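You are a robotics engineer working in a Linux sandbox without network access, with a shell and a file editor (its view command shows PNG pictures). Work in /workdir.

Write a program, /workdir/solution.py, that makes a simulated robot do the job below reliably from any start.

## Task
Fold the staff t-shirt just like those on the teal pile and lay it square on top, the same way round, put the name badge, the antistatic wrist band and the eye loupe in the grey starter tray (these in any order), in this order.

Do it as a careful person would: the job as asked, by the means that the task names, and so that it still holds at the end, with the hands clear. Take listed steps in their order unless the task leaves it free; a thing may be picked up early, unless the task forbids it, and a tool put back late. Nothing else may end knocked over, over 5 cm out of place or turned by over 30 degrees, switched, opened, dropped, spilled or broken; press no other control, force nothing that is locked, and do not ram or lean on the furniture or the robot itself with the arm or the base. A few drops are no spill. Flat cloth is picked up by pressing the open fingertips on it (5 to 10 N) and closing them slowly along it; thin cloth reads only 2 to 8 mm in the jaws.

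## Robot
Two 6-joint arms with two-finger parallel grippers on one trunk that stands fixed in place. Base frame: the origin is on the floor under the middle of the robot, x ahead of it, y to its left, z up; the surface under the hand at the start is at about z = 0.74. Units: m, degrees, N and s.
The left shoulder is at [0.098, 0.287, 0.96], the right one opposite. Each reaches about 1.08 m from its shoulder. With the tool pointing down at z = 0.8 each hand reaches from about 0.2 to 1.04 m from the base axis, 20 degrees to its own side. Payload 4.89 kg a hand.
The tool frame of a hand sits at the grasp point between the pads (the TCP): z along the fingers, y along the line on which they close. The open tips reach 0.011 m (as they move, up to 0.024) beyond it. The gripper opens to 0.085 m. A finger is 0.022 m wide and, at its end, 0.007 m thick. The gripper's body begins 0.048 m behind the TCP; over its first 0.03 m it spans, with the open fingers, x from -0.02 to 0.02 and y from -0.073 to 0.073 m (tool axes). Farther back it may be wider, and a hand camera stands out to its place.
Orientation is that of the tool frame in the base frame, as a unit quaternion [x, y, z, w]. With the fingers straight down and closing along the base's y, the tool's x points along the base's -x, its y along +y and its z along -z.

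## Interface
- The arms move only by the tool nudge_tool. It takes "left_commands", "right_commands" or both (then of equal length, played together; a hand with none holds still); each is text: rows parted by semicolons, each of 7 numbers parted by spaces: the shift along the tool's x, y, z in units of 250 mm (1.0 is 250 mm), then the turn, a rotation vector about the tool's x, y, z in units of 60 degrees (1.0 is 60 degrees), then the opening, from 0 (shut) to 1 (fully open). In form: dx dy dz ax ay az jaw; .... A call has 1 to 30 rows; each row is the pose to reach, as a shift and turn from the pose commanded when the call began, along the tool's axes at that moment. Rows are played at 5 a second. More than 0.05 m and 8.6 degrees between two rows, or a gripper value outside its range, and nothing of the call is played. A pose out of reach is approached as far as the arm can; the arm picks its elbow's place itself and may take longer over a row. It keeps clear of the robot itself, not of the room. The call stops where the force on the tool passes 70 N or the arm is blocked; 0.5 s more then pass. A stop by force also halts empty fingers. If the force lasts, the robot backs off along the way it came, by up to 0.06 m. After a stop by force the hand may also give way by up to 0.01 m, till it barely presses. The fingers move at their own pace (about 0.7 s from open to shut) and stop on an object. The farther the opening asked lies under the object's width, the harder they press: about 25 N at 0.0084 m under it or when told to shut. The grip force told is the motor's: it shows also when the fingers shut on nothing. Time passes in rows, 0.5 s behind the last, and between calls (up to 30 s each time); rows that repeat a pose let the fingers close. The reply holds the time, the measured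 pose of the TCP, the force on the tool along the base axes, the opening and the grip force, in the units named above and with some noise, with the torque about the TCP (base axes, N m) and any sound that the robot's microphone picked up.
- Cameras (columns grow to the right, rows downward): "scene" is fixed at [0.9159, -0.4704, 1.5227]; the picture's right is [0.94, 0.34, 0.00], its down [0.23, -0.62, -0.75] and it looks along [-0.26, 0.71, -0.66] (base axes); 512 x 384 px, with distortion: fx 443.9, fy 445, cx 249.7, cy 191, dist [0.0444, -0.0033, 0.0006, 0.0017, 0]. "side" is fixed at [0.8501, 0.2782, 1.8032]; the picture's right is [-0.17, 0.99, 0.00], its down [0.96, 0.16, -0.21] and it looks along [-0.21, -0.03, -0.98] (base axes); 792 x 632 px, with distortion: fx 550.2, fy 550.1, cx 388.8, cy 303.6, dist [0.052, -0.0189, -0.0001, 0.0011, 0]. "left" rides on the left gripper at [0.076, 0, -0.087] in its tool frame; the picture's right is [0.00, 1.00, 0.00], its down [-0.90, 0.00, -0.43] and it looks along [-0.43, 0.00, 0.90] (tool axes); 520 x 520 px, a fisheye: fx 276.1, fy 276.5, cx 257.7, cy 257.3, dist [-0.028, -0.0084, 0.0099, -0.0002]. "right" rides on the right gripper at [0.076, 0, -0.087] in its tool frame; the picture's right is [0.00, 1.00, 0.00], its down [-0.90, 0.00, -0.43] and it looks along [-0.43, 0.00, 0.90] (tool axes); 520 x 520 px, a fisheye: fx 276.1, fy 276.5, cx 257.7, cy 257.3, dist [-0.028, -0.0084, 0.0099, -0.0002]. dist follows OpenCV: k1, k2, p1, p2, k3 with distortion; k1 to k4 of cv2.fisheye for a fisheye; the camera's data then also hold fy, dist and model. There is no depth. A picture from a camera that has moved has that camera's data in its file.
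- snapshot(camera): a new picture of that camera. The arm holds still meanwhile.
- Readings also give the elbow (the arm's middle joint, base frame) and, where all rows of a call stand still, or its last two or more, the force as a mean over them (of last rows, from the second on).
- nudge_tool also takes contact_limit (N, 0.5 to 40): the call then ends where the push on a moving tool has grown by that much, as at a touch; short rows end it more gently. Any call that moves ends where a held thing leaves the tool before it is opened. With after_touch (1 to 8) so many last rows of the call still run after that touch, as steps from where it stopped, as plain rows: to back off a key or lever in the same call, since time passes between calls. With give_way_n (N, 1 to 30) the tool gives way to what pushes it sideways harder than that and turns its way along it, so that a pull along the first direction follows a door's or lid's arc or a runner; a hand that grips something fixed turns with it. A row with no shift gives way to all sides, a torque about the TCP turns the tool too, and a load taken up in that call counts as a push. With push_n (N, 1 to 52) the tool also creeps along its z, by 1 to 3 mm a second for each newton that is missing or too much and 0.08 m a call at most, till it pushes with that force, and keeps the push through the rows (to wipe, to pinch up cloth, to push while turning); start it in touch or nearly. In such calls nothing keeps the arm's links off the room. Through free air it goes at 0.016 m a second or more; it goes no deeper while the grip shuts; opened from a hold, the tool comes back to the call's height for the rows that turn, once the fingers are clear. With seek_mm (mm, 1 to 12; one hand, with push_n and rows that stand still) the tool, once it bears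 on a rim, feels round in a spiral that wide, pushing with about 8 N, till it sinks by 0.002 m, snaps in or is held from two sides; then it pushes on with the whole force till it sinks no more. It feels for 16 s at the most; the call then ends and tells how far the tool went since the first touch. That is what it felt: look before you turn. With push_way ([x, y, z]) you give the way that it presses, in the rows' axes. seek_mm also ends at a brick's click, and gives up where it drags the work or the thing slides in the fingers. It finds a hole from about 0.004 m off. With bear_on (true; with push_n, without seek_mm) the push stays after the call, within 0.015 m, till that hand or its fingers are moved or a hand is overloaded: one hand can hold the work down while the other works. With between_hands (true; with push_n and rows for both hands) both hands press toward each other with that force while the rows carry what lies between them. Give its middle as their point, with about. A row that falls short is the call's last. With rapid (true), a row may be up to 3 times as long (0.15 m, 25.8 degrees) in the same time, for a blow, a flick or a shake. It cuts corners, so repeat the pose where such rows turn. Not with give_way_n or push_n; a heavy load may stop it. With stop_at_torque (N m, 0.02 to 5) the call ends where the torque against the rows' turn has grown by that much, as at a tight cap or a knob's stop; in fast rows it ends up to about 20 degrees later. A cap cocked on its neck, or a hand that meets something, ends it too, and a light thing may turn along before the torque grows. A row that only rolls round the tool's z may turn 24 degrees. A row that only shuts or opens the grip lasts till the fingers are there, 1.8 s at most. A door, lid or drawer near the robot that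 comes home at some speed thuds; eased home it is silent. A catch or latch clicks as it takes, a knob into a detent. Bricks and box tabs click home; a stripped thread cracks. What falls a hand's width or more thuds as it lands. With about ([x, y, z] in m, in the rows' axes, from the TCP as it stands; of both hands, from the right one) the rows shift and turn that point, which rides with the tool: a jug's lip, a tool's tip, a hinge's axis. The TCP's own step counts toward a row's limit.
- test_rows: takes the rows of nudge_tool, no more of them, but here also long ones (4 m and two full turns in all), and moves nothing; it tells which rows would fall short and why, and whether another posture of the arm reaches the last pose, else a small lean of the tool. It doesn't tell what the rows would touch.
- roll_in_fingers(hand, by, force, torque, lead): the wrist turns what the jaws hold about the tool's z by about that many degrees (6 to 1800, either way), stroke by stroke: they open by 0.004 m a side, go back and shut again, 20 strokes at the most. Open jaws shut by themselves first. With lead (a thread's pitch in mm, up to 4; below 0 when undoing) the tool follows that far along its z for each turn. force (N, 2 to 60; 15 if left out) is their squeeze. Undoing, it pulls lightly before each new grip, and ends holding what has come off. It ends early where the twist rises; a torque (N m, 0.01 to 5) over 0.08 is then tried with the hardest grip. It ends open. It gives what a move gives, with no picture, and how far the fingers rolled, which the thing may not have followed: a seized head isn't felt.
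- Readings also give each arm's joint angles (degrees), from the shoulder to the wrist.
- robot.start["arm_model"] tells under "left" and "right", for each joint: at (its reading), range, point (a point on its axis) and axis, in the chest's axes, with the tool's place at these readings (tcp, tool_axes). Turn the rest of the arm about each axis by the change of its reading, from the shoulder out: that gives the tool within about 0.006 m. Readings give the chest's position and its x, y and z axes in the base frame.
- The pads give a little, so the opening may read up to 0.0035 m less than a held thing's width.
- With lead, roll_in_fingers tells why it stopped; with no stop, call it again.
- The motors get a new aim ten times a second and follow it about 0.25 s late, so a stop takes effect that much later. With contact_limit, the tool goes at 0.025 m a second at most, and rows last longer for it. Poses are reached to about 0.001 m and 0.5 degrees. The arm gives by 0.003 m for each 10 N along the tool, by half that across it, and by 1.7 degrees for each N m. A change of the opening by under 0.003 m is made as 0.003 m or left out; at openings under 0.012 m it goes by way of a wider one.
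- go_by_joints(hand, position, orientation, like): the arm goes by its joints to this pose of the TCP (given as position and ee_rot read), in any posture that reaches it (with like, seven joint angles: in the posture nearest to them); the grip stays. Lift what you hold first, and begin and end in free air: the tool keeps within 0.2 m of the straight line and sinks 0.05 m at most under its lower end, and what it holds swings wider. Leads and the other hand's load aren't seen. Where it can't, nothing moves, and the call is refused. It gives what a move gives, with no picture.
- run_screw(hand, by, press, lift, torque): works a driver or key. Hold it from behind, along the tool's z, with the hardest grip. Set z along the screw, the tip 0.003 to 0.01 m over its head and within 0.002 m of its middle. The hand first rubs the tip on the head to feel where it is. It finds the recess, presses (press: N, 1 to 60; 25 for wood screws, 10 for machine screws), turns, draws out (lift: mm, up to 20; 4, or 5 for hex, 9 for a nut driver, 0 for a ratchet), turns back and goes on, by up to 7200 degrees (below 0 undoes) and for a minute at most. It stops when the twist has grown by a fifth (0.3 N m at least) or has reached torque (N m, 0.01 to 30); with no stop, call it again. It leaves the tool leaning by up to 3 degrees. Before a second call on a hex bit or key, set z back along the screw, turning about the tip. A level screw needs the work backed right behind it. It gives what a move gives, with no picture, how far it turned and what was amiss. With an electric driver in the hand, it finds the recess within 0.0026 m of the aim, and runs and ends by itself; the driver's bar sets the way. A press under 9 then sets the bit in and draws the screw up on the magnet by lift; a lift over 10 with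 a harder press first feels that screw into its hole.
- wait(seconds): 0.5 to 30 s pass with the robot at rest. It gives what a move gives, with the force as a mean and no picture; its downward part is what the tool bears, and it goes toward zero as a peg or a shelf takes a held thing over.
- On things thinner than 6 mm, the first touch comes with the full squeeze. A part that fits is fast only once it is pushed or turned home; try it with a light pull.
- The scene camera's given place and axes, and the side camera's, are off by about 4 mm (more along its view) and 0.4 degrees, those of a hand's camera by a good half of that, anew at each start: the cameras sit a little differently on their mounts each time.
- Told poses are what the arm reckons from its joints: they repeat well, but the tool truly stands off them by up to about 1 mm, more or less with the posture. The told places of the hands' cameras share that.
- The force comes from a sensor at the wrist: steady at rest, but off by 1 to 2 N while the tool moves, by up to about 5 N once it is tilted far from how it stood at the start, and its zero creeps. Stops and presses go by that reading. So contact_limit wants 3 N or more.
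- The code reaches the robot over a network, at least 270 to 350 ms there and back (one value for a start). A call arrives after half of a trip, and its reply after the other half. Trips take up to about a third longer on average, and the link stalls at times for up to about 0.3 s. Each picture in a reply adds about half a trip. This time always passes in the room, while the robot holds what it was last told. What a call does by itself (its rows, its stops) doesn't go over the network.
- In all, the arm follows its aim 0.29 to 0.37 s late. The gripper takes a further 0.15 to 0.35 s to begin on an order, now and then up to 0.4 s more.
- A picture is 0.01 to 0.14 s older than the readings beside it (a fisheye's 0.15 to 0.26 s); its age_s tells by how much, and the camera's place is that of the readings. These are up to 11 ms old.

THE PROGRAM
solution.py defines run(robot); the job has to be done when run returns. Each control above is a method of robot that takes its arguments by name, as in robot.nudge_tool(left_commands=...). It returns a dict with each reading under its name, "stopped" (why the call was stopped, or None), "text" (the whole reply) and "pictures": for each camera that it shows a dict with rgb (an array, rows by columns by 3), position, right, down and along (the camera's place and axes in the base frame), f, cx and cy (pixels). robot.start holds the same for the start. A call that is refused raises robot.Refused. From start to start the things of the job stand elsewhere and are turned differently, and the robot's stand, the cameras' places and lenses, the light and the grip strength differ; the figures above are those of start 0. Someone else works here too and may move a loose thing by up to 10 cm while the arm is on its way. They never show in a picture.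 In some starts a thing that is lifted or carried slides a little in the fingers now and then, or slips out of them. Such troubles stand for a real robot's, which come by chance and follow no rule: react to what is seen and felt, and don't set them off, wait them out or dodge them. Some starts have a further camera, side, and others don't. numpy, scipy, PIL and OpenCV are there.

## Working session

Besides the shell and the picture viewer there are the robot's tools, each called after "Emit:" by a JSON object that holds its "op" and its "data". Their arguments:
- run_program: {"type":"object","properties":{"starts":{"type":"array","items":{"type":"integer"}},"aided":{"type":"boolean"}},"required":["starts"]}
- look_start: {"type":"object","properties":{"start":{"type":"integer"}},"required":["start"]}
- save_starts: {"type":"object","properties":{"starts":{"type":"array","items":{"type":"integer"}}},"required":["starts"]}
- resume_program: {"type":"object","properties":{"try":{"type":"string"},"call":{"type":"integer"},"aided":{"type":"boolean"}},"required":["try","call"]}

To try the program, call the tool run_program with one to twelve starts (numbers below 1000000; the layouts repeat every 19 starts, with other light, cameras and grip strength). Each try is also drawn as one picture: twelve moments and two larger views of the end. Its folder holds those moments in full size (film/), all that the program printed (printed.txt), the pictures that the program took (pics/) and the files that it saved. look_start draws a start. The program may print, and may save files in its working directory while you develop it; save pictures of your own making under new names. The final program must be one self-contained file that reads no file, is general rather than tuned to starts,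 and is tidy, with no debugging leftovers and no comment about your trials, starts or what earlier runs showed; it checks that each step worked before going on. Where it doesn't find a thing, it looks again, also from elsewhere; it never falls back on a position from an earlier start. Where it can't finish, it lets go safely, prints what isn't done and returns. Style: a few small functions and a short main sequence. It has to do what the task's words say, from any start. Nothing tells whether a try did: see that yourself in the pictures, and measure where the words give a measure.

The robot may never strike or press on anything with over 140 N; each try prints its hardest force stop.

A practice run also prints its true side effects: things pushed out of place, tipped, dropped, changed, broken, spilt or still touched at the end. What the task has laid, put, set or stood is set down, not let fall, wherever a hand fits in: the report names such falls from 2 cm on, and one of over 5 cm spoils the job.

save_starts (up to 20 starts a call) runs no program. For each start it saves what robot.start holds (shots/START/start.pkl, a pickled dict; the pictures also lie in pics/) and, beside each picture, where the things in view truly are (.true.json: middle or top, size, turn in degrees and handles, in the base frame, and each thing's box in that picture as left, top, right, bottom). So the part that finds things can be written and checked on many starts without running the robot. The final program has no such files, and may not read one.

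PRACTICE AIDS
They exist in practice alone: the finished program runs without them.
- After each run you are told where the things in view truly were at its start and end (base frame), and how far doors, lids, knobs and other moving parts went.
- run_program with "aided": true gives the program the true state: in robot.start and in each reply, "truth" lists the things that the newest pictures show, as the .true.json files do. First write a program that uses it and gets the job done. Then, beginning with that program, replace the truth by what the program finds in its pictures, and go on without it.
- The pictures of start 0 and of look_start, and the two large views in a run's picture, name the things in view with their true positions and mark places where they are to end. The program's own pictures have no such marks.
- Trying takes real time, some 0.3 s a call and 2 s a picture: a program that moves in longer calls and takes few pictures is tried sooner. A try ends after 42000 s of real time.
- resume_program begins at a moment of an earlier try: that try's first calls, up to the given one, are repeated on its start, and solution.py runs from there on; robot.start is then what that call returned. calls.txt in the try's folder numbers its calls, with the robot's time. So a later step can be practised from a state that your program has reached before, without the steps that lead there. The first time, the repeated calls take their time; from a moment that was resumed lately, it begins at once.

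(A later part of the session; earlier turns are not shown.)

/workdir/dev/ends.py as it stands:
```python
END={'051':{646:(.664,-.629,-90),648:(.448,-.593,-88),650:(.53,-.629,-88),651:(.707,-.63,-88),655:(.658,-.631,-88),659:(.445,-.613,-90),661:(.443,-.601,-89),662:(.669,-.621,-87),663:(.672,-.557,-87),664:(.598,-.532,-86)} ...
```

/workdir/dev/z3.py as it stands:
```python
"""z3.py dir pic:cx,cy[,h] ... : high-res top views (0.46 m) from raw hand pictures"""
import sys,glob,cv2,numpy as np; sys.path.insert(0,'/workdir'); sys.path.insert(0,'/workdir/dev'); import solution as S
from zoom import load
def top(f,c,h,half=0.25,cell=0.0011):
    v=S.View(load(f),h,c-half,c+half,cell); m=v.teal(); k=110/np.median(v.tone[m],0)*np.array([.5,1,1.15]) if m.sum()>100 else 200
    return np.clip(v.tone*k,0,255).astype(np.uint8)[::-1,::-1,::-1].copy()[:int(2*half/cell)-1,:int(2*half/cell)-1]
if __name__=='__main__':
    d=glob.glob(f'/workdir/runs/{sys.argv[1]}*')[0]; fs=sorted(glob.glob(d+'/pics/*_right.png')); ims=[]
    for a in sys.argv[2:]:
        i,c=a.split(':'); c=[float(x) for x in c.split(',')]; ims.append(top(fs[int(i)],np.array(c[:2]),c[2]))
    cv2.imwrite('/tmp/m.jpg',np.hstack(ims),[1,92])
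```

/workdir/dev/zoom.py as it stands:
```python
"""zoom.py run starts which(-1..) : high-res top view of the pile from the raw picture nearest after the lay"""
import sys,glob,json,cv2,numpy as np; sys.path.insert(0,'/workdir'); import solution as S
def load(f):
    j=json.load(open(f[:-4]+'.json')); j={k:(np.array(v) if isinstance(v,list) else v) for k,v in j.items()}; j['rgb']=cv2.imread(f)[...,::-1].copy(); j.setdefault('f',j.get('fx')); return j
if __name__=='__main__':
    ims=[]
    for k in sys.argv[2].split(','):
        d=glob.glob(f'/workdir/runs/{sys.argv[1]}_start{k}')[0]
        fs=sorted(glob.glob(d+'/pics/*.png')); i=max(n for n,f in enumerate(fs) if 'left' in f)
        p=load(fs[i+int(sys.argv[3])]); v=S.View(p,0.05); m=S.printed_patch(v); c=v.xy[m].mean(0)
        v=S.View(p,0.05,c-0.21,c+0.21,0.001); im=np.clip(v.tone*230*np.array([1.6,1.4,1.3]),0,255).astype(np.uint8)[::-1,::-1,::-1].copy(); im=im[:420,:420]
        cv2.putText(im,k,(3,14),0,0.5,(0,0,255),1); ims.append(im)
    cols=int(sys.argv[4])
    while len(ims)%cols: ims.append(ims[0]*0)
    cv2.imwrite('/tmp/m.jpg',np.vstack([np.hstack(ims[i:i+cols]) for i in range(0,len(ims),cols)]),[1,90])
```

```bash
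cd /workdir; a=$(grep -n -- '^# -----' solution.py | sed -n 4p | cut -d: -f1); sed -n "${a},\$p" solution.py
```

```text
# ---------------------------------------------------------------- the small things

class Thing(NamedTuple):
    width: float      # between the jaws
    height: float
    mark: tuple       # size of the part by which it is recognised
    contrast: float   # how much that part stands out at least
    slot: tuple = ()  # its place in the tray


TRAY = Thing(0.13, 0.03, (0.138, 0.198), 0.45)
THINGS = {'name badge': Thing(0.024, 0.016, (0.024, 0.07), 0.63, (-0.029, -0.048)),
          'wrist band': Thing(0.056, 0.019, (0.056, 0.056), 0.3, (0.014, 0.012)),
          'eye loupe': Thing(0.037, 0.034, (0.024, 0.024), 0.68, (-0.016, 0.065))}
CARRY = 0.04          # how high above its place in the tray a small thing is carried


def likeness(view, name, in_tray):
    """How much each spot looks like this thing's mark."""
    red, green, blue = np.moveaxis(view.tone, -1, 0)
    if name == 'wrist band':
        return np.clip((blue / green - 1.2) / 0.5, 0, 1)
    if name == 'eye loupe':
        return np.clip((blue / red - 1.17) / 0.08, 0, 1) * np.clip(green / 0.15 - 2, 0, 1) * (blue > green)
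    if in_tray:
        return 2 * np.log(ndimage.grey_closing(green, 7))
    coolness = np.where((green < 1.12 * red) & (green > 0.3), blue / red, 1)
    if name == 'name badge':
        coolness /= cv2.medianBlur(np.clip(150 * coolness, 1, 255).astype(np.uint8), 71) / 150
    return np.clip((coolness - 1.02) / 0.08, 0, 1)


def stencil(name, angle, cell):
    """Weights that compare a thing's mark, turned by an angle, with what lies around it."""
    size = np.array(THINGS.get(name, TRAY).mark)
    half = int((np.hypot(*size) / 2 + 0.012) / cell)
    grid = np.stack(np.mgrid[-half:half + 1, -half:half + 1], -1) * cell
    out = (np.abs(Frame((0, 0), angle).local(grid)) - size / 2).max(-1)
    if size[0] == size[1]:
        out = np.linalg.norm(grid, axis=-1) - size[0] / 2
    if name == 'wrist band':
        out = np.maximum(out, -0.006 - out)
    inside, around = out <= 0, (out > 0) & (out < 0.01)
    return inside / inside.sum() - around / around.sum()


def find(picture, name, centre, reach, tray=None, in_tray=False):
    """The Frame of a thing within reach of a place, outside a tray or in it; None if it is not there."""
    thing, cell = THINGS.get(name, TRAY), 0.001 if name in THINGS else CELL
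    view = View(picture, thing.height, np.subtract(centre, reach + 0.11), np.add(centre, reach + 0.11), cell)
    score = likeness(view, name, in_tray).astype(np.float32) * view.seen
    allowed = (np.abs(view.xy - centre) < reach).all(-1)
    if tray:
        out = (np.abs(tray.local(view.xy)) - np.array(TRAY.mark) / 2).max(-1)
        allowed &= out < -0.01 if in_tray else out > 0.008
    trials = []
    for angle in range(0, 180, 2) if thing.mark[0] < thing.mark[1] else [90]:
        contrast = cv2.GaussianBlur(cv2.filter2D(score, -1, stencil(name, angle, cell)), (0, 0), 1) * allowed
        trials.append((contrast.max(), angle, *view.xy.reshape(-1, 2)[contrast.argmax()]))
    contrast, angle, *middle = max(trials)
    return Frame(middle, angle) if contrast > thing.contrast else None


def survey_things(arms, front):
    """The tray, and each thing that is not in it with its Frame, or None if it is not seen from anywhere."""
    for x, y, height in (0.27, 0.26, 0.3), (0.16, 0.2, 0.24), (0.36, 0.2, 0.24):
        picture = arms.look('left', (front + x, y), height)
        tray, outside = find(picture, 'tray', (front + 0.3, 0.29), 0.24), dict.fromkeys(THINGS)
        for name in THINGS if tray else ():
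            outside[name] = find(picture, name, (front + 0.27, 0.29), 0.25, tray)
            if not outside[name] and find(picture, name, tray.origin, 0.11, tray, in_tray=True):
                del outside[name]
        if not outside or any(outside.values()):
            break
    return tray, outside


def holding(thing, xy, floor, yaw, tilt, lean):
    """The pose of a hand that has a thing between its pads, with the fingertips just clear of the floor."""
    rot = tool(yaw, tilt, yaw) * Rotation.from_euler('x', lean, degrees=True)
    across, closing, along = rot.as_matrix().T
    low = 0.002 + 0.011 * abs(across[2]) + (thing.width / 2 + 0.012) * abs(closing[2])
    return above(xy, floor + thing.height / 2) + along * (low - thing.height / 2) / along[2], rot


def crowding(name, lying, yaw, others):
    """By how much the open fingers lack room between a thing and the others."""
    tips = lying.origin + np.outer((-1, 1), ray(yaw + 90)) * (THINGS[name].width / 2 + 0.016)
    gaps = [(np.abs(frame.local(tips)) - np.maximum(THINGS[other].mark, THINGS[other].width) / 2).max(1).min()
            for other, frame in others.items() if frame and other != name]
    return max(0, 0.016 - min(gaps, default=1))


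def plan_carry(name, lying, tray, turn, others):
    """The least crowded and leaning pair of poses in which the left hand can take a thing and set it in the tray."""
    thing = THINGS[name]
    if thing.mark[0] < thing.mark[1]:
        costs = {yaw: abs(yaw + 90) / 10 for yaw in (lying.down - 180, lying.down)}
    else:
        costs = {yaw: abs(yaw + 90 - turn) + 1e4 * crowding(name, lying, yaw, others) for yaw in range(-180, 1, 15)}
    choices = [(abs(tilt) + 3 * abs(lean) + cost, yaw, tilt, lean)
               for yaw, cost in costs.items() for tilt in range(-54, 1, 3) for lean in range(-21, 22, 3)]
    for _, yaw, tilt, lean in sorted(choices):
        take = holding(thing, lying.origin, 0, yaw, tilt, lean)
        put = holding(thing, tray.world(thing.slot), 0.004, tray.down - 180, tilt, lean)
        if all(fits('left', p + [0, 0, lift], rot) for p, rot in (take, put) for lift in (0, 0.1)):
            return take, put
    raise Trouble(f'the {name} is out of reach')


def approach(arms, name, tray, turn, outside):
    """Hover over a thing until it is seen to lie where the hand is about to take it; returns the two poses."""
    lying = outside[name]
    for _ in range(3):
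        (p, rot), _ = plan_carry(name, lying, tray, turn, outside)
        arms.go({'left': dict(at=p - rot.apply([0, 0, 0.02]) + [0, 0, 0.1], rot=rot, jaw=1)}, {'rows': 2})
        was, lying = lying, find(arms.picture('left'), name, lying.origin, 0.12, tray)
        if not lying:
            break
        if np.linalg.norm(lying.origin - was.origin) < 0.02:
            return plan_carry(name, lying, tray, turn, outside)
    raise Trouble(f'the {name} is no longer where it was')


def set_down(arms, p, rot):
    """Carry the held thing over a pose and lower it until it touches; returns how far above the pose that was."""
    arms.go({'left': dict(at=[*arms.place('left')[:2], p[2] + CARRY], rot=arms.rot('left')), 'step': 0.02},
            {'left': dict(at=p + [0, 0, CARRY], rot=rot), 'step': 0.025}, {'rows': 2})
    arms.go({'left': dict(at=p - [0, 0, 0.004], rot=rot), 'step': 0.004}, contact_limit=3.5)
    return arms.place('left')[2] - p[2]


def put_in_tray(arms, name, tray, turn, outside):
    width = THINGS[name].width
    take, put = approach(arms, name, tray, turn, outside)
    arms.go({'left': dict(at=take[0] + [0, 0, 0.04], rot=take[1], jaw=min(1, (width + 0.026) / 0.085)), 'rows': 4})
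    if arms.go({'left': dict(at=take[0], rot=take[1]), 'step': 0.005}, contact_limit=6):
        raise Trouble(f'something is in the way of the fingers at the {name}')
    arms.go({'left': dict(jaw=(width - 0.012) / 0.085), 'rows': 4})
    if abs(arms.width('left') - width) > 0.008:
        raise Trouble(f'the {name} is not in the jaws')
    if set_down(arms, *put) > 0.02:
        set_down(arms, *take)
        raise Trouble(f'something is in the way of the {name} in the tray')
    arms.let_go('left', opening=(width + 0.012) / 0.085)


def fill_tray(arms, front):
    """Put the small things in the tray; returns the names of those that are not seen in it in the end."""
    tries = dict.fromkeys(THINGS, 0)
    while True:
        tray, outside = survey_things(arms, front)
        turns = {name: (tries[name], crowding(name, lying, lying.down, outside))
                 for name, lying in outside.items() if lying and tries[name] < 5}
        if not turns:
            return list(outside)
        name = min(turns, key=turns.get)
        if not tried(put_in_tray, arms, name, tray, (0, 0, 45, -45, 75)[tries[name]], outside):
            arms.let_go('left', opening=min(1, max(arms.width('left'), THINGS[name].width) / 0.085 + 0.15))
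        tries[name] += 1


# ---------------------------------------------------------------- the job

def fold_shirt(arms, bench):
    """Fold the shirt onto the pile, starting afresh after a mishap; returns whether that worked."""
    for toward in (-15, -15, -15, 50) * 5:
        if tried(fold_onto_pile, arms, bench, toward):
            return True
        any(tried(put_down, arms, bench) for _ in range(2))
        if arms.state['time_s'] > PATIENCE:
            break
    return False


def run(robot):
    arms, done = Arms(robot), dict.fromkeys(['t-shirt', *THINGS], False)
    try:
        bench = Bench(arms)
        done['t-shirt'] = fold_shirt(arms, bench)
        done['pile'] = any(tried(move_pile, arms, bench.pile, bench.pile.home.origin, 18) for _ in range(2))
        if done['t-shirt']:
            outside = fill_tray(arms, bench.front)
            done.update({name: name not in outside for name in THINGS})
    except Trouble as trouble:
        print(trouble)
        arms.let_go(*SIDE)
    undone = [name for name in done if not done[name]]
    print(f'Not in place: {", ".join(undone)}.' if undone else 'The job is done.')
```

```bash
cd /workdir; python3 -c "import solution; print('ok')"; cp solution.py dev/solution_056.py; rm -rf dev/src_056; mkdir dev/src_056; cp src/[a-f]*.py dev/src_056/; md5sum solution.py; df -h /workdir | tail -1
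```

```text
ok
a5a870591f6611c969341aaf8727f146  solution.py
/dev/vda        252G  3.3G   78G   4% /
```

Emit:
{"op": "run_program", "data": {"starts": [685,686,687,690,691,692,694,695,696,698,700,702]}}

```text
start 685: the program ran to its end; ended at 790 s after 207 calls; force stops 0; side effects: none; picture: runs/056_start685/film.png
truly, at the start (base frame, m): teal staff t-shirt middle [0.677, -0.188, 0.784], its own corners (two of the hem, then the upper outer ends) [[0.583, -0.177, 0.745], [0.691, -0.172, 0.742], [0.571, -0.298, 0.752], [0.622, -0.115, 0.741]], the middle of its top edge [0.778, -0.243, 0.744], 12% lying open; name badge middle [0.503, 0.354, 0.748], turned -145.0 degrees; grey starter tray inside top [0.739, 0.326, 0.744], turned -82.0 degrees; antistatic wrist band middle [0.589, 0.281, 0.749], turned 7.0 degrees; eye loupe middle [0.608, 0.432, 0.757], turned -14.0 degrees
truly, at the end (base frame, m): teal staff t-shirt middle [0.624, -0.631, 0.791], its own corners (two of the hem, then the upper outer ends) [[0.745, -0.569, 0.781], [0.711, -0.668, 0.796], [0.727, -0.583, 0.795], [0.674, -0.692, 0.802]], the middle of its top edge [0.819, -0.628, 0.781], 30% lying open; name badge middle [0.716, 0.271, 0.752], turned -82.0 degrees; grey starter tray inside top [0.739, 0.326, 0.744], turned -82.0 degrees; antistatic wrist band middle [0.752, 0.331, 0.753], turned 16.0 degrees; eye loupe middle [0.714, 0.384, 0.761], turned -5.0 degrees; grey starter tray middle [0.739, 0.326, 0.755], turned -82.0 degrees; folded teal t-shirt middle [0.642, -0.618, 0.769], turned -89.0 degrees; folded teal t-shirt middle [0.649, -0.62, 0.749], turned -91.0 degrees
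fold_onto_pile: the shirt is not folded square
The job is done.

start 686: the program ran to its end; ended at 448 s after 121 calls; force stops 0; side effects: none; picture: runs/056_start686/film.png
truly, at the start (base frame, m): teal staff t-shirt middle [0.467, -0.084, 0.784], its own corners (two of the hem, then the upper outer ends) [[0.373, -0.091, 0.745], [0.478, -0.066, 0.742], [0.384, -0.211, 0.752], [0.4, -0.023, 0.741]], the middle of its top edge [0.577, -0.119, 0.744], 12% lying open; name badge middle [0.297, 0.359, 0.748], turned 175.0 degrees; grey starter tray inside top [0.562, 0.31, 0.744], turned -94.0 degrees; antistatic wrist band middle [0.375, 0.289, 0.749], turned 55.0 degrees; eye loupe middle [0.421, 0.435, 0.757], turned -71.0 degrees
truly, at the end (base frame, m): teal staff t-shirt middle [0.435, -0.597, 0.794], its own corners (two of the hem, then the upper outer ends) [[0.519, -0.527, 0.795], [0.529, -0.656, 0.796], [0.506, -0.542, 0.802], [0.48, -0.624, 0.802]], the middle of its top edge [0.622, -0.581, 0.781], 29% lying open; name badge middle [0.528, 0.259, 0.752], turned 86.0 degrees; grey starter tray inside top [0.562, 0.31, 0.744], turned -94.0 degrees; antistatic wrist band middle [0.576, 0.311, 0.753], turned 47.0 degrees; eye loupe middle [0.549, 0.372, 0.761], turned -75.0 degrees; grey starter tray middle [0.562, 0.31, 0.755], turned -94.0 degrees; folded teal t-shirt middle [0.447, -0.596, 0.769], turned -88.0 degrees; folded teal t-shirt middle [0.455, -0.596, 0.749], turned -90.0 degrees
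The job is done.

start 687: the program ran to its end; ended at 436 s after 117 calls; force stops 0; side effects: none; picture: runs/056_start687/film.png
truly, at the start (base frame, m): teal staff t-shirt middle [0.625, -0.138, 0.784], its own corners (two of the hem, then the upper outer ends) [[0.531, -0.125, 0.744], [0.64, -0.122, 0.742], [0.518, -0.246, 0.752], [0.572, -0.064, 0.741]], the middle of its top edge [0.726, -0.195, 0.744], 12% lying open; name badge middle [0.496, 0.344, 0.748], turned 163.0 degrees; grey starter tray inside top [0.727, 0.387, 0.744], turned -95.0 degrees; antistatic wrist band middle [0.585, 0.312, 0.749], turned -86.0 degrees; eye loupe middle [0.575, 0.43, 0.757], turned -67.0 degrees
truly, at the end (base frame, m): teal staff t-shirt middle [0.617, -0.641, 0.792], its own corners (two of the hem, then the upper outer ends) [[0.744, -0.609, 0.794], [0.695, -0.699, 0.798], [0.707, -0.605, 0.789], [0.673, -0.694, 0.808]], the middle of its top edge [0.804, -0.646, 0.781], 29% lying open; name badge middle [0.696, 0.34, 0.752], turned 86.0 degrees; grey starter tray inside top [0.727, 0.387, 0.744], turned -95.0 degrees; antistatic wrist band middle [0.743, 0.394, 0.753], turned -91.0 degrees; eye loupe middle [0.716, 0.451, 0.761], turned -70.0 degrees; grey starter tray middle [0.727, 0.387, 0.755], turned -95.0 degrees; folded teal t-shirt middle [0.641, -0.629, 0.769], turned -90.0 degrees; folded teal t-shirt middle [0.648, -0.634, 0.749], turned -91.0 degrees
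The job is done.

start 690: the program ran to its end; ended at 511 s after 138 calls; force stops 0; side effects: none; picture: runs/056_start690/film.png
truly, at the start (base frame, m): teal staff t-shirt middle [0.678, -0.077, 0.784], its own corners (two of the hem, then the upper outer ends) [[0.584, -0.083, 0.745], [0.69, -0.058, 0.742], [0.594, -0.204, 0.752], [0.611, -0.015, 0.741]], the middle of its top edge [0.788, -0.113, 0.744], 12% lying open; name badge middle [0.532, 0.339, 0.748], turned 136.0 degrees; grey starter tray inside top [0.797, 0.287, 0.744], turned -78.0 degrees; antistatic wrist band middle [0.624, 0.299, 0.749], turned -102.0 degrees; eye loupe middle [0.61, 0.421, 0.757], turned -120.0 degrees
truly, at the end (base frame, m): teal staff t-shirt middle [0.688, -0.637, 0.791], its own corners (two of the hem, then the upper outer ends) [[0.81, -0.598, 0.794], [0.776, -0.697, 0.793], [0.774, -0.586, 0.789], [0.747, -0.675, 0.801]], the middle of its top edge [0.874, -0.657, 0.781], 29% lying open; name badge middle [0.778, 0.232, 0.752], turned 102.0 degrees; grey starter tray inside top [0.797, 0.287, 0.744], turned -78.0 degrees; antistatic wrist band middle [0.807, 0.299, 0.753], turned -89.0 degrees; eye loupe middle [0.766, 0.346, 0.761], turned -107.0 degrees; grey starter tray middle [0.797, 0.287, 0.755], turned -78.0 degrees; folded teal t-shirt middle [0.704, -0.63, 0.769], turned -89.0 degrees; folded teal t-shirt middle [0.714, -0.634, 0.749], turned -92.0 degrees
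put_in_tray: the name badge is not in the jaws
The job is done.

start 691: the program ran to its end; ended at 500 s after 139 calls; force stops 0; side effects: none; picture: runs/056_start691/film.png
truly, at the start (base frame, m): teal staff t-shirt middle [0.732, -0.124, 0.784], its own corners (two of the hem, then the upper outer ends) [[0.637, -0.124, 0.744], [0.744, -0.106, 0.742], [0.641, -0.246, 0.752], [0.668, -0.059, 0.741]], the middle of its top edge [0.84, -0.165, 0.744], 12% lying open; name badge middle [0.534, 0.363, 0.748], turned -72.0 degrees; grey starter tray inside top [0.777, 0.305, 0.744], turned -96.0 degrees; antistatic wrist band middle [0.616, 0.274, 0.749], turned -109.0 degrees; eye loupe middle [0.617, 0.39, 0.757], turned -88.0 degrees
truly, at the end (base frame, m): teal staff t-shirt middle [0.68, -0.632, 0.793], its own corners (two of the hem, then the upper outer ends) [[0.785, -0.588, 0.794], [0.748, -0.69, 0.801], [0.77, -0.581, 0.799], [0.744, -0.667, 0.804]], the middle of its top edge [0.867, -0.626, 0.781], 29% lying open; name badge middle [0.742, 0.261, 0.752], turned -96.0 degrees; grey starter tray inside top [0.777, 0.305, 0.744], turned -96.0 degrees; antistatic wrist band middle [0.791, 0.315, 0.753], turned -115.0 degrees; eye loupe middle [0.767, 0.374, 0.761], turned -98.0 degrees; grey starter tray middle [0.777, 0.305, 0.755], turned -96.0 degrees; folded teal t-shirt middle [0.699, -0.628, 0.769], turned -88.0 degrees; folded teal t-shirt middle [0.709, -0.631, 0.749], turned -90.0 degrees
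put_in_tray: the eye loupe is not in the jaws
The job is done.

start 692: the program ran to its end; ended at 526 s after 141 calls; force stops 0; side effects: none; picture: runs/056_start692/film.png
truly, at the start (base frame, m): teal staff t-shirt middle [0.698, -0.095, 0.784], its own corners (two of the hem, then the upper outer ends) [[0.604, -0.087, 0.744], [0.712, -0.079, 0.742], [0.596, -0.207, 0.752], [0.641, -0.024, 0.741]], the middle of its top edge [0.801, -0.147, 0.744], 12% lying open; name badge middle [0.548, 0.323, 0.748], turned -63.0 degrees; grey starter tray inside top [0.786, 0.256, 0.744], turned -101.0 degrees; antistatic wrist band middle [0.639, 0.311, 0.749], turned -63.0 degrees; eye loupe middle [0.618, 0.411, 0.757], turned -71.0 degrees
truly, at the end (base frame, m): teal staff t-shirt middle [0.72, -0.633, 0.79], its own corners (two of the hem, then the upper outer ends) [[0.822, -0.587, 0.782], [0.81, -0.717, 0.789], [0.798, -0.609, 0.791], [0.802, -0.664, 0.798]], the middle of its top edge [0.901, -0.646, 0.753], 31% lying open; name badge middle [0.746, 0.215, 0.752], turned -102.0 degrees; grey starter tray inside top [0.786, 0.256, 0.744], turned -101.0 degrees; antistatic wrist band middle [0.8, 0.262, 0.753], turned -75.0 degrees; eye loupe middle [0.782, 0.323, 0.761], turned -84.0 degrees; grey starter tray middle [0.786, 0.256, 0.755], turned -101.0 degrees; folded teal t-shirt middle [0.707, -0.629, 0.769], turned -89.0 degrees; folded teal t-shirt middle [0.72, -0.632, 0.749], turned -91.0 degrees
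The job is done.

start 694: the program ran to its end; ended at 832 s after 212 calls; force stops 0; side effects: none; picture: runs/056_start694/film.png
truly, at the start (base frame, m): teal staff t-shirt middle [0.684, -0.15, 0.784], its own corners (two of the hem, then the upper outer ends) [[0.59, -0.141, 0.744], [0.698, -0.134, 0.742], [0.581, -0.262, 0.752], [0.628, -0.079, 0.741]], the middle of its top edge [0.787, -0.203, 0.744], 12% lying open; name badge middle [0.506, 0.316, 0.748], turned -113.0 degrees; grey starter tray inside top [0.744, 0.345, 0.744], turned -107.0 degrees; antistatic wrist band middle [0.59, 0.309, 0.749], turned -74.0 degrees; eye loupe middle [0.606, 0.417, 0.757], turned 171.0 degrees
truly, at the end (base frame, m): teal staff t-shirt middle [0.622, -0.621, 0.793], its own corners (two of the hem, then the upper outer ends) [[0.718, -0.562, 0.797], [0.741, -0.717, 0.792], [0.697, -0.601, 0.79], [0.668, -0.657, 0.799]], the middle of its top edge [0.804, -0.617, 0.781], 29% lying open; name badge middle [0.699, 0.308, 0.752], turned -109.0 degrees; grey starter tray inside top [0.744, 0.345, 0.744], turned -107.0 degrees; antistatic wrist band middle [0.757, 0.348, 0.753], turned -93.0 degrees; eye loupe middle [0.746, 0.412, 0.761], turned 153.0 degrees; grey starter tray middle [0.744, 0.345, 0.755], turned -107.0 degrees; folded teal t-shirt middle [0.637, -0.613, 0.769], turned -87.0 degrees; folded teal t-shirt middle [0.643, -0.614, 0.749], turned -90.0 degrees
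fold_onto_pile: the left hand holds no cloth
fold_onto_pile: the left hand holds no cloth
fold_onto_pile: stopped in row 12 (right hand): the held thing left the tool; the commanded pose is now the measured one
The job is done.

start 695: the program ran to its end; ended at 453 s after 120 calls; force stops 0; side effects: none; picture: runs/056_start695/film.png
truly, at the start (base frame, m): teal staff t-shirt middle [0.521, -0.081, 0.784], its own corners (two of the hem, then the upper outer ends) [[0.427, -0.079, 0.744], [0.534, -0.063, 0.742], [0.428, -0.2, 0.752], [0.459, -0.014, 0.741]], the middle of its top edge [0.628, -0.125, 0.744], 12% lying open; name badge middle [0.417, 0.381, 0.748], turned 149.0 degrees; grey starter tray inside top [0.637, 0.309, 0.744], turned -102.0 degrees; antistatic wrist band middle [0.492, 0.292, 0.749], turned -111.0 degrees; eye loupe middle [0.508, 0.44, 0.757], turned -168.0 degrees; grey starter tray middle [0.637, 0.309, 0.755], turned -102.0 degrees
truly, at the end (base frame, m): teal staff t-shirt middle [0.543, -0.628, 0.792], its own corners (two of the hem, then the upper outer ends) [[0.642, -0.575, 0.789], [0.64, -0.679, 0.793], [0.621, -0.581, 0.79], [0.612, -0.661, 0.807]], the middle of its top edge [0.734, -0.628, 0.781], 30% lying open; name badge middle [0.594, 0.263, 0.752], turned 78.0 degrees; grey starter tray inside top [0.637, 0.309, 0.744], turned -102.0 degrees; antistatic wrist band middle [0.648, 0.311, 0.753], turned -123.0 degrees; eye loupe middle [0.63, 0.371, 0.761], turned 180.0 degrees; grey starter tray middle [0.637, 0.309, 0.755], turned -102.0 degrees; folded teal t-shirt middle [0.549, -0.631, 0.769], turned -88.0 degrees; folded teal t-shirt middle [0.555, -0.632, 0.749],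 turned -90.0 degrees
The job is done.

start 696: the program ran to its end; ended at 516 s after 134 calls; force stops 0; side effects: none; picture: runs/056_start696/film.png
truly, at the start (base frame, m): teal staff t-shirt middle [0.754, -0.072, 0.784], its own corners (two of the hem, then the upper outer ends) [[0.66, -0.081, 0.744], [0.765, -0.052, 0.742], [0.676, -0.201, 0.752], [0.685, -0.012, 0.741]], the middle of its top edge [0.866, -0.103, 0.744], 12% lying open; name badge middle [0.598, 0.396, 0.748], turned 164.0 degrees; grey starter tray inside top [0.87, 0.359, 0.744], turned -91.0 degrees; antistatic wrist band middle [0.682, 0.286, 0.749], turned 95.0 degrees; eye loupe middle [0.686, 0.393, 0.757], turned 89.0 degrees
truly, at the end (base frame, m): teal staff t-shirt middle [0.711, -0.637, 0.793], its own corners (two of the hem, then the upper outer ends) [[0.792, -0.588, 0.795], [0.801, -0.724, 0.797], [0.778, -0.608, 0.789], [0.752, -0.677, 0.795]], the middle of its top edge [0.895, -0.661, 0.781], 29% lying open; name badge middle [0.839, 0.309, 0.752], turned 90.0 degrees; grey starter tray inside top [0.87, 0.359, 0.744], turned -91.0 degrees; antistatic wrist band middle [0.882, 0.37, 0.753], turned 93.0 degrees; eye loupe middle [0.852, 0.424, 0.761], turned 88.0 degrees; grey starter tray middle [0.87, 0.359, 0.755], turned -91.0 degrees; folded teal t-shirt middle [0.738, -0.628, 0.769], turned -89.0 degrees; folded teal t-shirt middle [0.752, -0.632, 0.749], turned -91.0 degrees
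The job is done.

start 698: the program ran to its end; ended at 905 s after 255 calls; force stops 0; side effects: none; picture: runs/056_start698/film.png
truly, at the start (base frame, m): teal staff t-shirt middle [0.75, -0.085, 0.784], its own corners (two of the hem, then the upper outer ends) [[0.656, -0.088, 0.744], [0.762, -0.067, 0.742], [0.662, -0.209, 0.752], [0.685, -0.021, 0.741]], the middle of its top edge [0.859, -0.124, 0.744], 12% lying open; name badge middle [0.545, 0.4, 0.748], turned 148.0 degrees; grey starter tray inside top [0.768, 0.385, 0.744], turned -83.0 degrees; antistatic wrist band middle [0.631, 0.333, 0.749], turned -88.0 degrees; eye loupe middle [0.622, 0.429, 0.757], turned -103.0 degrees
truly, at the end (base frame, m): teal staff t-shirt middle [0.679, -0.586, 0.792], its own corners (two of the hem, then the upper outer ends) [[0.777, -0.547, 0.788], [0.796, -0.716, 0.791], [0.765, -0.559, 0.787], [0.739, -0.641, 0.802]], the middle of its top edge [0.861, -0.574, 0.781], 29% lying open; name badge middle [0.744, 0.328, 0.752], turned 96.0 degrees; grey starter tray inside top [0.768, 0.385, 0.744], turned -83.0 degrees; antistatic wrist band middle [0.78, 0.393, 0.753], turned -83.0 degrees; eye loupe middle [0.745, 0.444, 0.761], turned -98.0 degrees; grey starter tray middle [0.768, 0.385, 0.755], turned -83.0 degrees; folded teal t-shirt middle [0.69, -0.569, 0.769], turned -87.0 degrees; folded teal t-shirt middle [0.711, -0.569, 0.749], turned -88.0 degrees
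fold_onto_pile: the shirt is not folded square
fold_onto_pile: the shirt does not lie flat on its face
fold_onto_pile: the first side is folded in askew
put_in_tray: the name badge is not in the jaws
The job is done.

start 700: the program ran to its end; ended at 444 s after 120 calls; force stops 0; side effects: none; picture: runs/056_start700/film.png
truly, at the start (base frame, m): teal staff t-shirt middle [0.695, -0.047, 0.784], its own corners (two of the hem, then the upper outer ends) [[0.6, -0.052, 0.744], [0.706, -0.029, 0.742], [0.61, -0.173, 0.752], [0.628, 0.015, 0.741]], the middle of its top edge [0.804, -0.083, 0.744], 12% lying open; name badge middle [0.483, 0.317, 0.748], turned -4.0 degrees; grey starter tray inside top [0.723, 0.35, 0.744], turned -84.0 degrees; antistatic wrist band middle [0.579, 0.31, 0.749], turned -173.0 degrees; eye loupe middle [0.588, 0.395, 0.757], turned 154.0 degrees
truly, at the end (base frame, m): teal staff t-shirt middle [0.632, -0.634, 0.794], its own corners (two of the hem, then the upper outer ends) [[0.679, -0.498, 0.797], [0.728, -0.699, 0.789], [0.726, -0.636, 0.782], [0.69, -0.675, 0.806]], the middle of its top edge [0.832, -0.619, 0.781], 29% lying open; name badge middle [0.695, 0.291, 0.752], turned -84.0 degrees; grey starter tray inside top [0.723, 0.35, 0.744], turned -84.0 degrees; antistatic wrist band middle [0.731, 0.358, 0.753], turned -167.0 degrees; eye loupe middle [0.695, 0.406, 0.761], turned 160.0 degrees; grey starter tray middle [0.723, 0.35, 0.755], turned -84.0 degrees; folded teal t-shirt middle [0.648, -0.623, 0.769], turned -85.0 degrees; folded teal t-shirt middle [0.654, -0.622, 0.749], turned -88.0 degrees
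The job is done.

start 702: the program ran to its end; ended at 453 s after 121 calls; force stops 0; side effects: none; picture: runs/056_start702/film.png
truly, at the start (base frame, m): teal staff t-shirt middle [0.563, -0.065, 0.784], its own corners (two of the hem, then the upper outer ends) [[0.468, -0.062, 0.745], [0.575, -0.047, 0.742], [0.467, -0.183, 0.752], [0.501, 0.003, 0.741]], the middle of its top edge [0.669, -0.11, 0.744], 12% lying open; name badge middle [0.441, 0.39, 0.748], turned 127.0 degrees; grey starter tray inside top [0.679, 0.367, 0.744], turned -104.0 degrees; antistatic wrist band middle [0.526, 0.335, 0.749], turned -82.0 degrees; eye loupe middle [0.486, 0.489, 0.757], turned -65.0 degrees
truly, at the end (base frame, m): teal staff t-shirt middle [0.586, -0.543, 0.791], its own corners (two of the hem, then the upper outer ends) [[0.67, -0.495, 0.796], [0.679, -0.596, 0.788], [0.686, -0.507, 0.786], [0.643, -0.596, 0.799]], the middle of its top edge [0.783, -0.529, 0.781], 30% lying open; name badge middle [0.638, 0.325, 0.752], turned 76.0 degrees; grey starter tray inside top [0.679, 0.367, 0.744], turned -104.0 degrees; antistatic wrist band middle [0.694, 0.37, 0.753], turned -97.0 degrees; eye loupe middle [0.677, 0.431, 0.761], turned -79.0 degrees; grey starter tray middle [0.679, 0.367, 0.755], turned -104.0 degrees; folded teal t-shirt middle [0.598, -0.533, 0.769], turned -86.0 degrees; folded teal t-shirt middle [0.604, -0.533, 0.749], turned -89.0 degrees
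The job is done.
```

```bash
cd /workdir; for d in runs/056_*; do k=keep/$(basename $d); mkdir -p $k; cp -r $d/pics $d/printed.txt $d/calls.txt $k/ 2>/dev/null; echo "== $d $(tail -1 $d/calls.txt | cut -c1-30)"; cat $d/printed.txt; done
```

```text
== runs/056_start685 207 789.9 s snapshot
fold_onto_pile: the shirt is not folded square
The job is done.
== runs/056_start686 121 447.9 s snapshot
The job is done.
== runs/056_start687 117 435.9 s snapshot
The job is done.
== runs/056_start690 138 510.6 s snapshot
put_in_tray: the name badge is not in the jaws
The job is done.
== runs/056_start691 139 499.6 s snapshot
put_in_tray: the eye loupe is not in the jaws
The job is done.
== runs/056_start692 141 525.2 s snapshot
The job is done.
== runs/056_start694 212 831.8 s snapshot
fold_onto_pile: the left hand holds no cloth
fold_onto_pile: the left hand holds no cloth
fold_onto_pile: stopped in row 12 (right hand): the held thing left the tool; the commanded pose is now the measured one
The job is done.
== runs/056_start695 120 452.4 s snapshot
The job is done.
== runs/056_start696 134 515.8 s snapshot
The job is done.
== runs/056_start698 255 904.6 s snapshot
fold_onto_pile: the shirt is not folded square
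fold_onto_pile: the shirt does not lie flat on its face
fold_onto_pile: the first side is folded in askew
put_in_tray: the name badge is not in the jaws
The job is done.
== runs/056_start700 120 443.9 s snapshot
The job is done.
== runs/056_start702 121 453.0 s snapshot
The job is done.
```

```bash
cd /workdir/dev; cat q.py; echo ------; cut -c1-220 ends.py | tail -20; echo -----; cat fin.py
```

```text
"""q.py run: the laid shirt in the true frame of the pile's top shirt"""
import sys; sys.path.insert(0,'/workdir/dev')
from seq import *
from ends import END
ims=[]
for k,(x,y,t) in END[sys.argv[1]].items():
    p=load([f for f in pics(sys.argv[1],k) if 'right' in f][-1]); fr=S.Frame((x,y),t+270)
    v=S.View(p,0.044,(x-.24,y-.24),(x+.24,y+.24),0.001); m=S.largest(S.ndimage.binary_fill_holes(S.morph(v.teal(),cv2.MORPH_CLOSE,3))); L=fr.local(v.xy[m])
    g=fr.world(np.stack(np.meshgrid(np.arange(.18,-.18,-.001),np.arange(-.225,.215,.001)),-1))
    im=np.dstack([v.sample(v.tone[...,c],g) for c in (2,1,0)]); im=np.clip(im*110/np.median(v.tone[m],0)[::-1]*(1.25,1.1,.6),0,255).astype(np.uint8)[:440,:360].copy()
    side=lambda s,a,b:s*np.percentile(s*L[(L[:,1]>a)&(L[:,1]<b),0],99.7)
    print(k,'far %.3f near %.3f'%(L[:,1].min(),L[:,1].max()),'left',*['%.3f'%side(1,a,a+.06) for a in (-.16,-.1,-.03,.1)],'right',*['%.3f'%side(-1,a,a+.06) for a in (-.16,-.1,-.03,.1)])
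    for a in range(0,440,8):
        for u in (-143,143): im[a,180+u]=(0,0,255)
    for a in range(0,360,8):
        for w in (-186,186): im[225+w,a]=(0,0,255)
    cv2.putText(im,str(k),(3,14),0,.5,(0,0,255),1); ims.append(im)
sheet(ims,5 if len(ims)<11 else 4)
------
END={'051':{646:(.664,-.629,-90),648:(.448,-.593,-88),650:(.53,-.629,-88),651:(.707,-.63,-88),655:(.658,-.631,-88),659:(.445,-.613,-90),661:(.443,-.601,-89),662:(.669,-.621,-87),663:(.672,-.557,-87),664:(.598,-.532,-86)}
-----
"""fin.py run k... : top views of the pile in the last right-hand picture"""
import sys,glob,cv2,numpy as np; sys.path.insert(0,'/workdir'); sys.path.insert(0,'/workdir/dev'); import solution as S
from zoom import load
from z3 import top
ims=[]
for k in sys.argv[2:]:
    f=sorted(glob.glob(f'/workdir/keep/{sys.argv[1]}_start{k}/pics/*_right.png'))[-1]; p=load(f)
    v=S.View(p,0.05); m=S.printed_patch(v); c=v.xy[m].mean(0)
    im=top(f,c,0.05,0.22,0.0012); cv2.putText(im,k,(3,14),0,0.5,(0,0,255),1); ims.append(im)
while len(ims)%4: ims.append(ims[0]*0)
cv2.imwrite('/tmp/m.jpg',np.vstack([np.hstack(ims[i:i+4]) for i in range(0,len(ims),4)]),[1,90])
```

View /workdir/runs/056_start692/film.png

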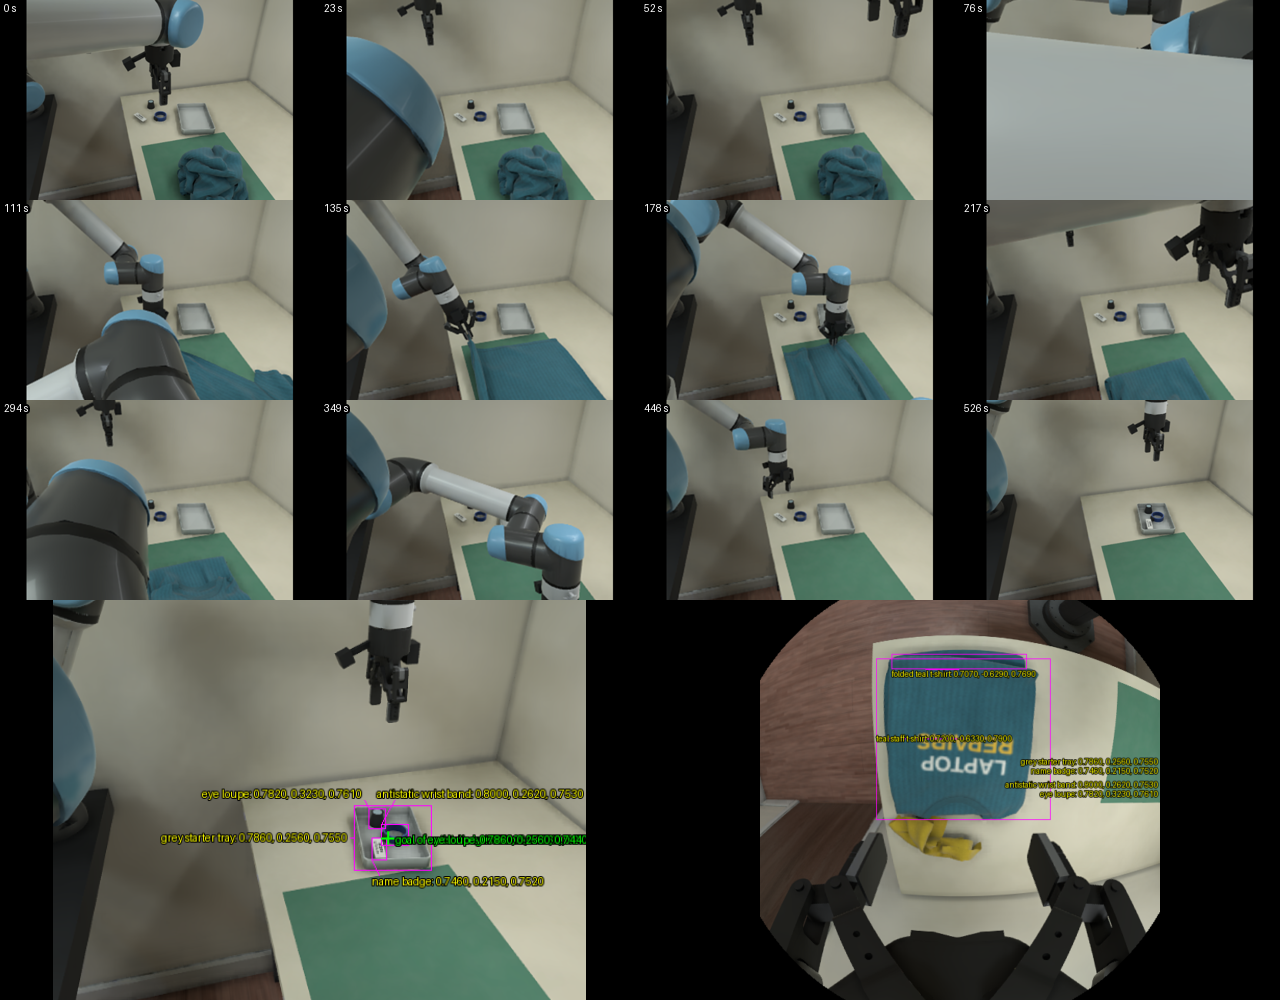

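```bash
cd /workdir/dev; cat >> ends.py <<'EOF'
END['056']={685:(.642,-.618,-89),686:(.447,-.596,-88),687:(.641,-.629,-90),690:(.704,-.63,-89),691:(.699,-.628,-88),692:(.707,-.629,-89),694:(.637,-.613,-87),695:(.549,-.631,-88),696:(.738,-.628,-89),698:(.69,-.569,-87),700:(.648,-.623,-85),702:(.598,-.533,-86)}
EOF
python3 q.py 056; cat seq.py
```

```text
685 far -0.193 near 0.195 left 0.131 0.132 0.129 0.133 right -0.157 -0.158 -0.157 -0.156
686 far -0.199 near 0.174 left 0.150 0.150 0.141 0.124 right -0.138 -0.146 -0.148 -0.153
687 far -0.175 near 0.203 left 0.133 0.134 0.133 0.135 right -0.148 -0.151 -0.157 -0.157
690 far -0.188 near 0.195 left 0.134 0.137 0.136 0.142 right -0.156 -0.153 -0.153 -0.151
691 far -0.189 near 0.188 left 0.148 0.147 0.144 0.136 right -0.141 -0.143 -0.144 -0.147
692 far -0.196 near 0.179 left 0.142 0.145 0.147 0.152 right -0.160 -0.161 -0.159 -0.154
694 far -0.187 near 0.185 left 0.137 0.140 0.139 0.139 right -0.159 -0.163 -0.157 -0.152
695 far -0.203 near 0.179 left 0.155 0.157 0.153 0.144 right -0.136 -0.138 -0.141 -0.146
696 far -0.179 near 0.198 left 0.132 0.134 0.140 0.142 right -0.151 -0.159 -0.164 -0.160
698 far -0.183 near 0.180 left 0.133 0.134 0.133 0.131 right -0.156 -0.169 -0.160 -0.160
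700 far -0.190 near 0.194 left 0.134 0.139 0.138 0.129 right -0.139 -0.139 -0.140 -0.139
702 far -0.196 near 0.187 left 0.131 0.134 0.135 0.138 right -0.146 -0.152 -0.152 -0.152
"""seq.py run k first last [cols scale]: lane views of a try's hand pictures"""
import sys,glob,cv2,numpy as np; sys.path.insert(0,'/workdir'); sys.path.insert(0,'/workdir/dev'); import solution as S
from zoom import load
from mock import X0
def pics(run,k):
    return [f for f in sorted(glob.glob(f'/workdir/keep/{run}_start{k}/pics/*.png'),key=lambda f:int(f.split('/')[-1].split('_')[0])) if not f.split('/')[-1].startswith('000')]
def kind(p,f):
    z=p['position'][2]
    if 'left' in f: return 'trail' if 1.1<z<1.145 else 'corner' if z<1.05 else 'things'
    return 'heap' if z>1.355 else 'pile' if abs(z-1.211)<0.006 else 'r%.3f'%z
def bench(run,k):
    F=pics(run,k); b=S.Bench.__new__(S.Bench); b.front=S.front_edge(S.View(load(F[0]),0)); b.near=max(b.front+.055,.38)
    class A:
        def look(s,*a): return load(F[1])
    tray,things=S.survey_things(A(),b.front)
    edges=[tray.world(np.multiply(S.TRAY.mark,(side,-1))/2)[1] for side in (-1,1)]
    b.left=min(0.252,*edges,*[f.origin[1]-0.035 for f in things.values() if f])-0.015
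    b.pile=S.Pile(load(F[3]),0.038); lack=b.pile.home.origin[1]+b.pile.size[0]/2+0.747-b.left
    b.aside=b.pile.home.origin-[0,np.clip(lack,0,0.14)]; b.pile.frame=S.Frame(b.aside,b.pile.home.down)
    return b
def crop(view,x0,label,sc,mask=None,points=(),lines=()):
    im=np.clip(view.tone*200,0,255).astype(np.uint8)[...,::-1].copy(); im[~view.seen]//=2
    px=lambda xy:np.rint(np.moveaxis(view.index(xy),0,-1)[...,::-1]).astype(np.int32)
    for line in lines: cv2.polylines(im,[px(np.array(line))],False,(0,0,255),2)
    for p,col in zip(points,((255,0,255),(0,0,255),(0,255,255),(255,255,255))*9): cv2.circle(im,tuple(int(v) for v in px(np.array(p[:2]))),7,col,-1)
    im=im[::-1,::-1]; r=int((1.35-x0-0.7)/0.002); im=im[r:r+375,int((0.62-.35)/0.002):int((0.62+.7)/0.002)]
    im=cv2.resize(im,None,fx=sc,fy=sc,interpolation=cv2.INTER_AREA); cv2.putText(im,label,(3,12),0,0.42,(0,0,255),1); return im
def sheet(ims,cols):
    while len(ims)%cols: ims.append(ims[0]*0)
    cv2.imwrite('/tmp/m.jpg',np.vstack([np.hstack(ims[i:i+cols]) for i in range(0,len(ims),cols)]),[1,88])
if __name__=='__main__':
    run,k,a,z=sys.argv[1],int(sys.argv[2]),int(sys.argv[3]),int(sys.argv[4]); cols=int(sys.argv[5]); sc=float(sys.argv[6]); b=bench(run,k); print(b.front,b.left); ims=[]
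    for i,f in list(enumerate(pics(run,k)))[a:z]:
        p=load(f); t=kind(p,f); view,cloth,_=b.shirt_in(p); pts=[]
        try:
            if t=='heap': pts=[S.first_hold(b,-15,p)[0]]; t+=' %.2f'%(cloth.sum()*4e-6)
            if t=='trail': pts=[S.tip_of(view,cloth,(.7,9))[0]]
        except S.Trouble: pass
        ims.append(crop(view,X0[k%19],f'{i} {t}',sc,points=pts))
    sheet(ims,cols)
```

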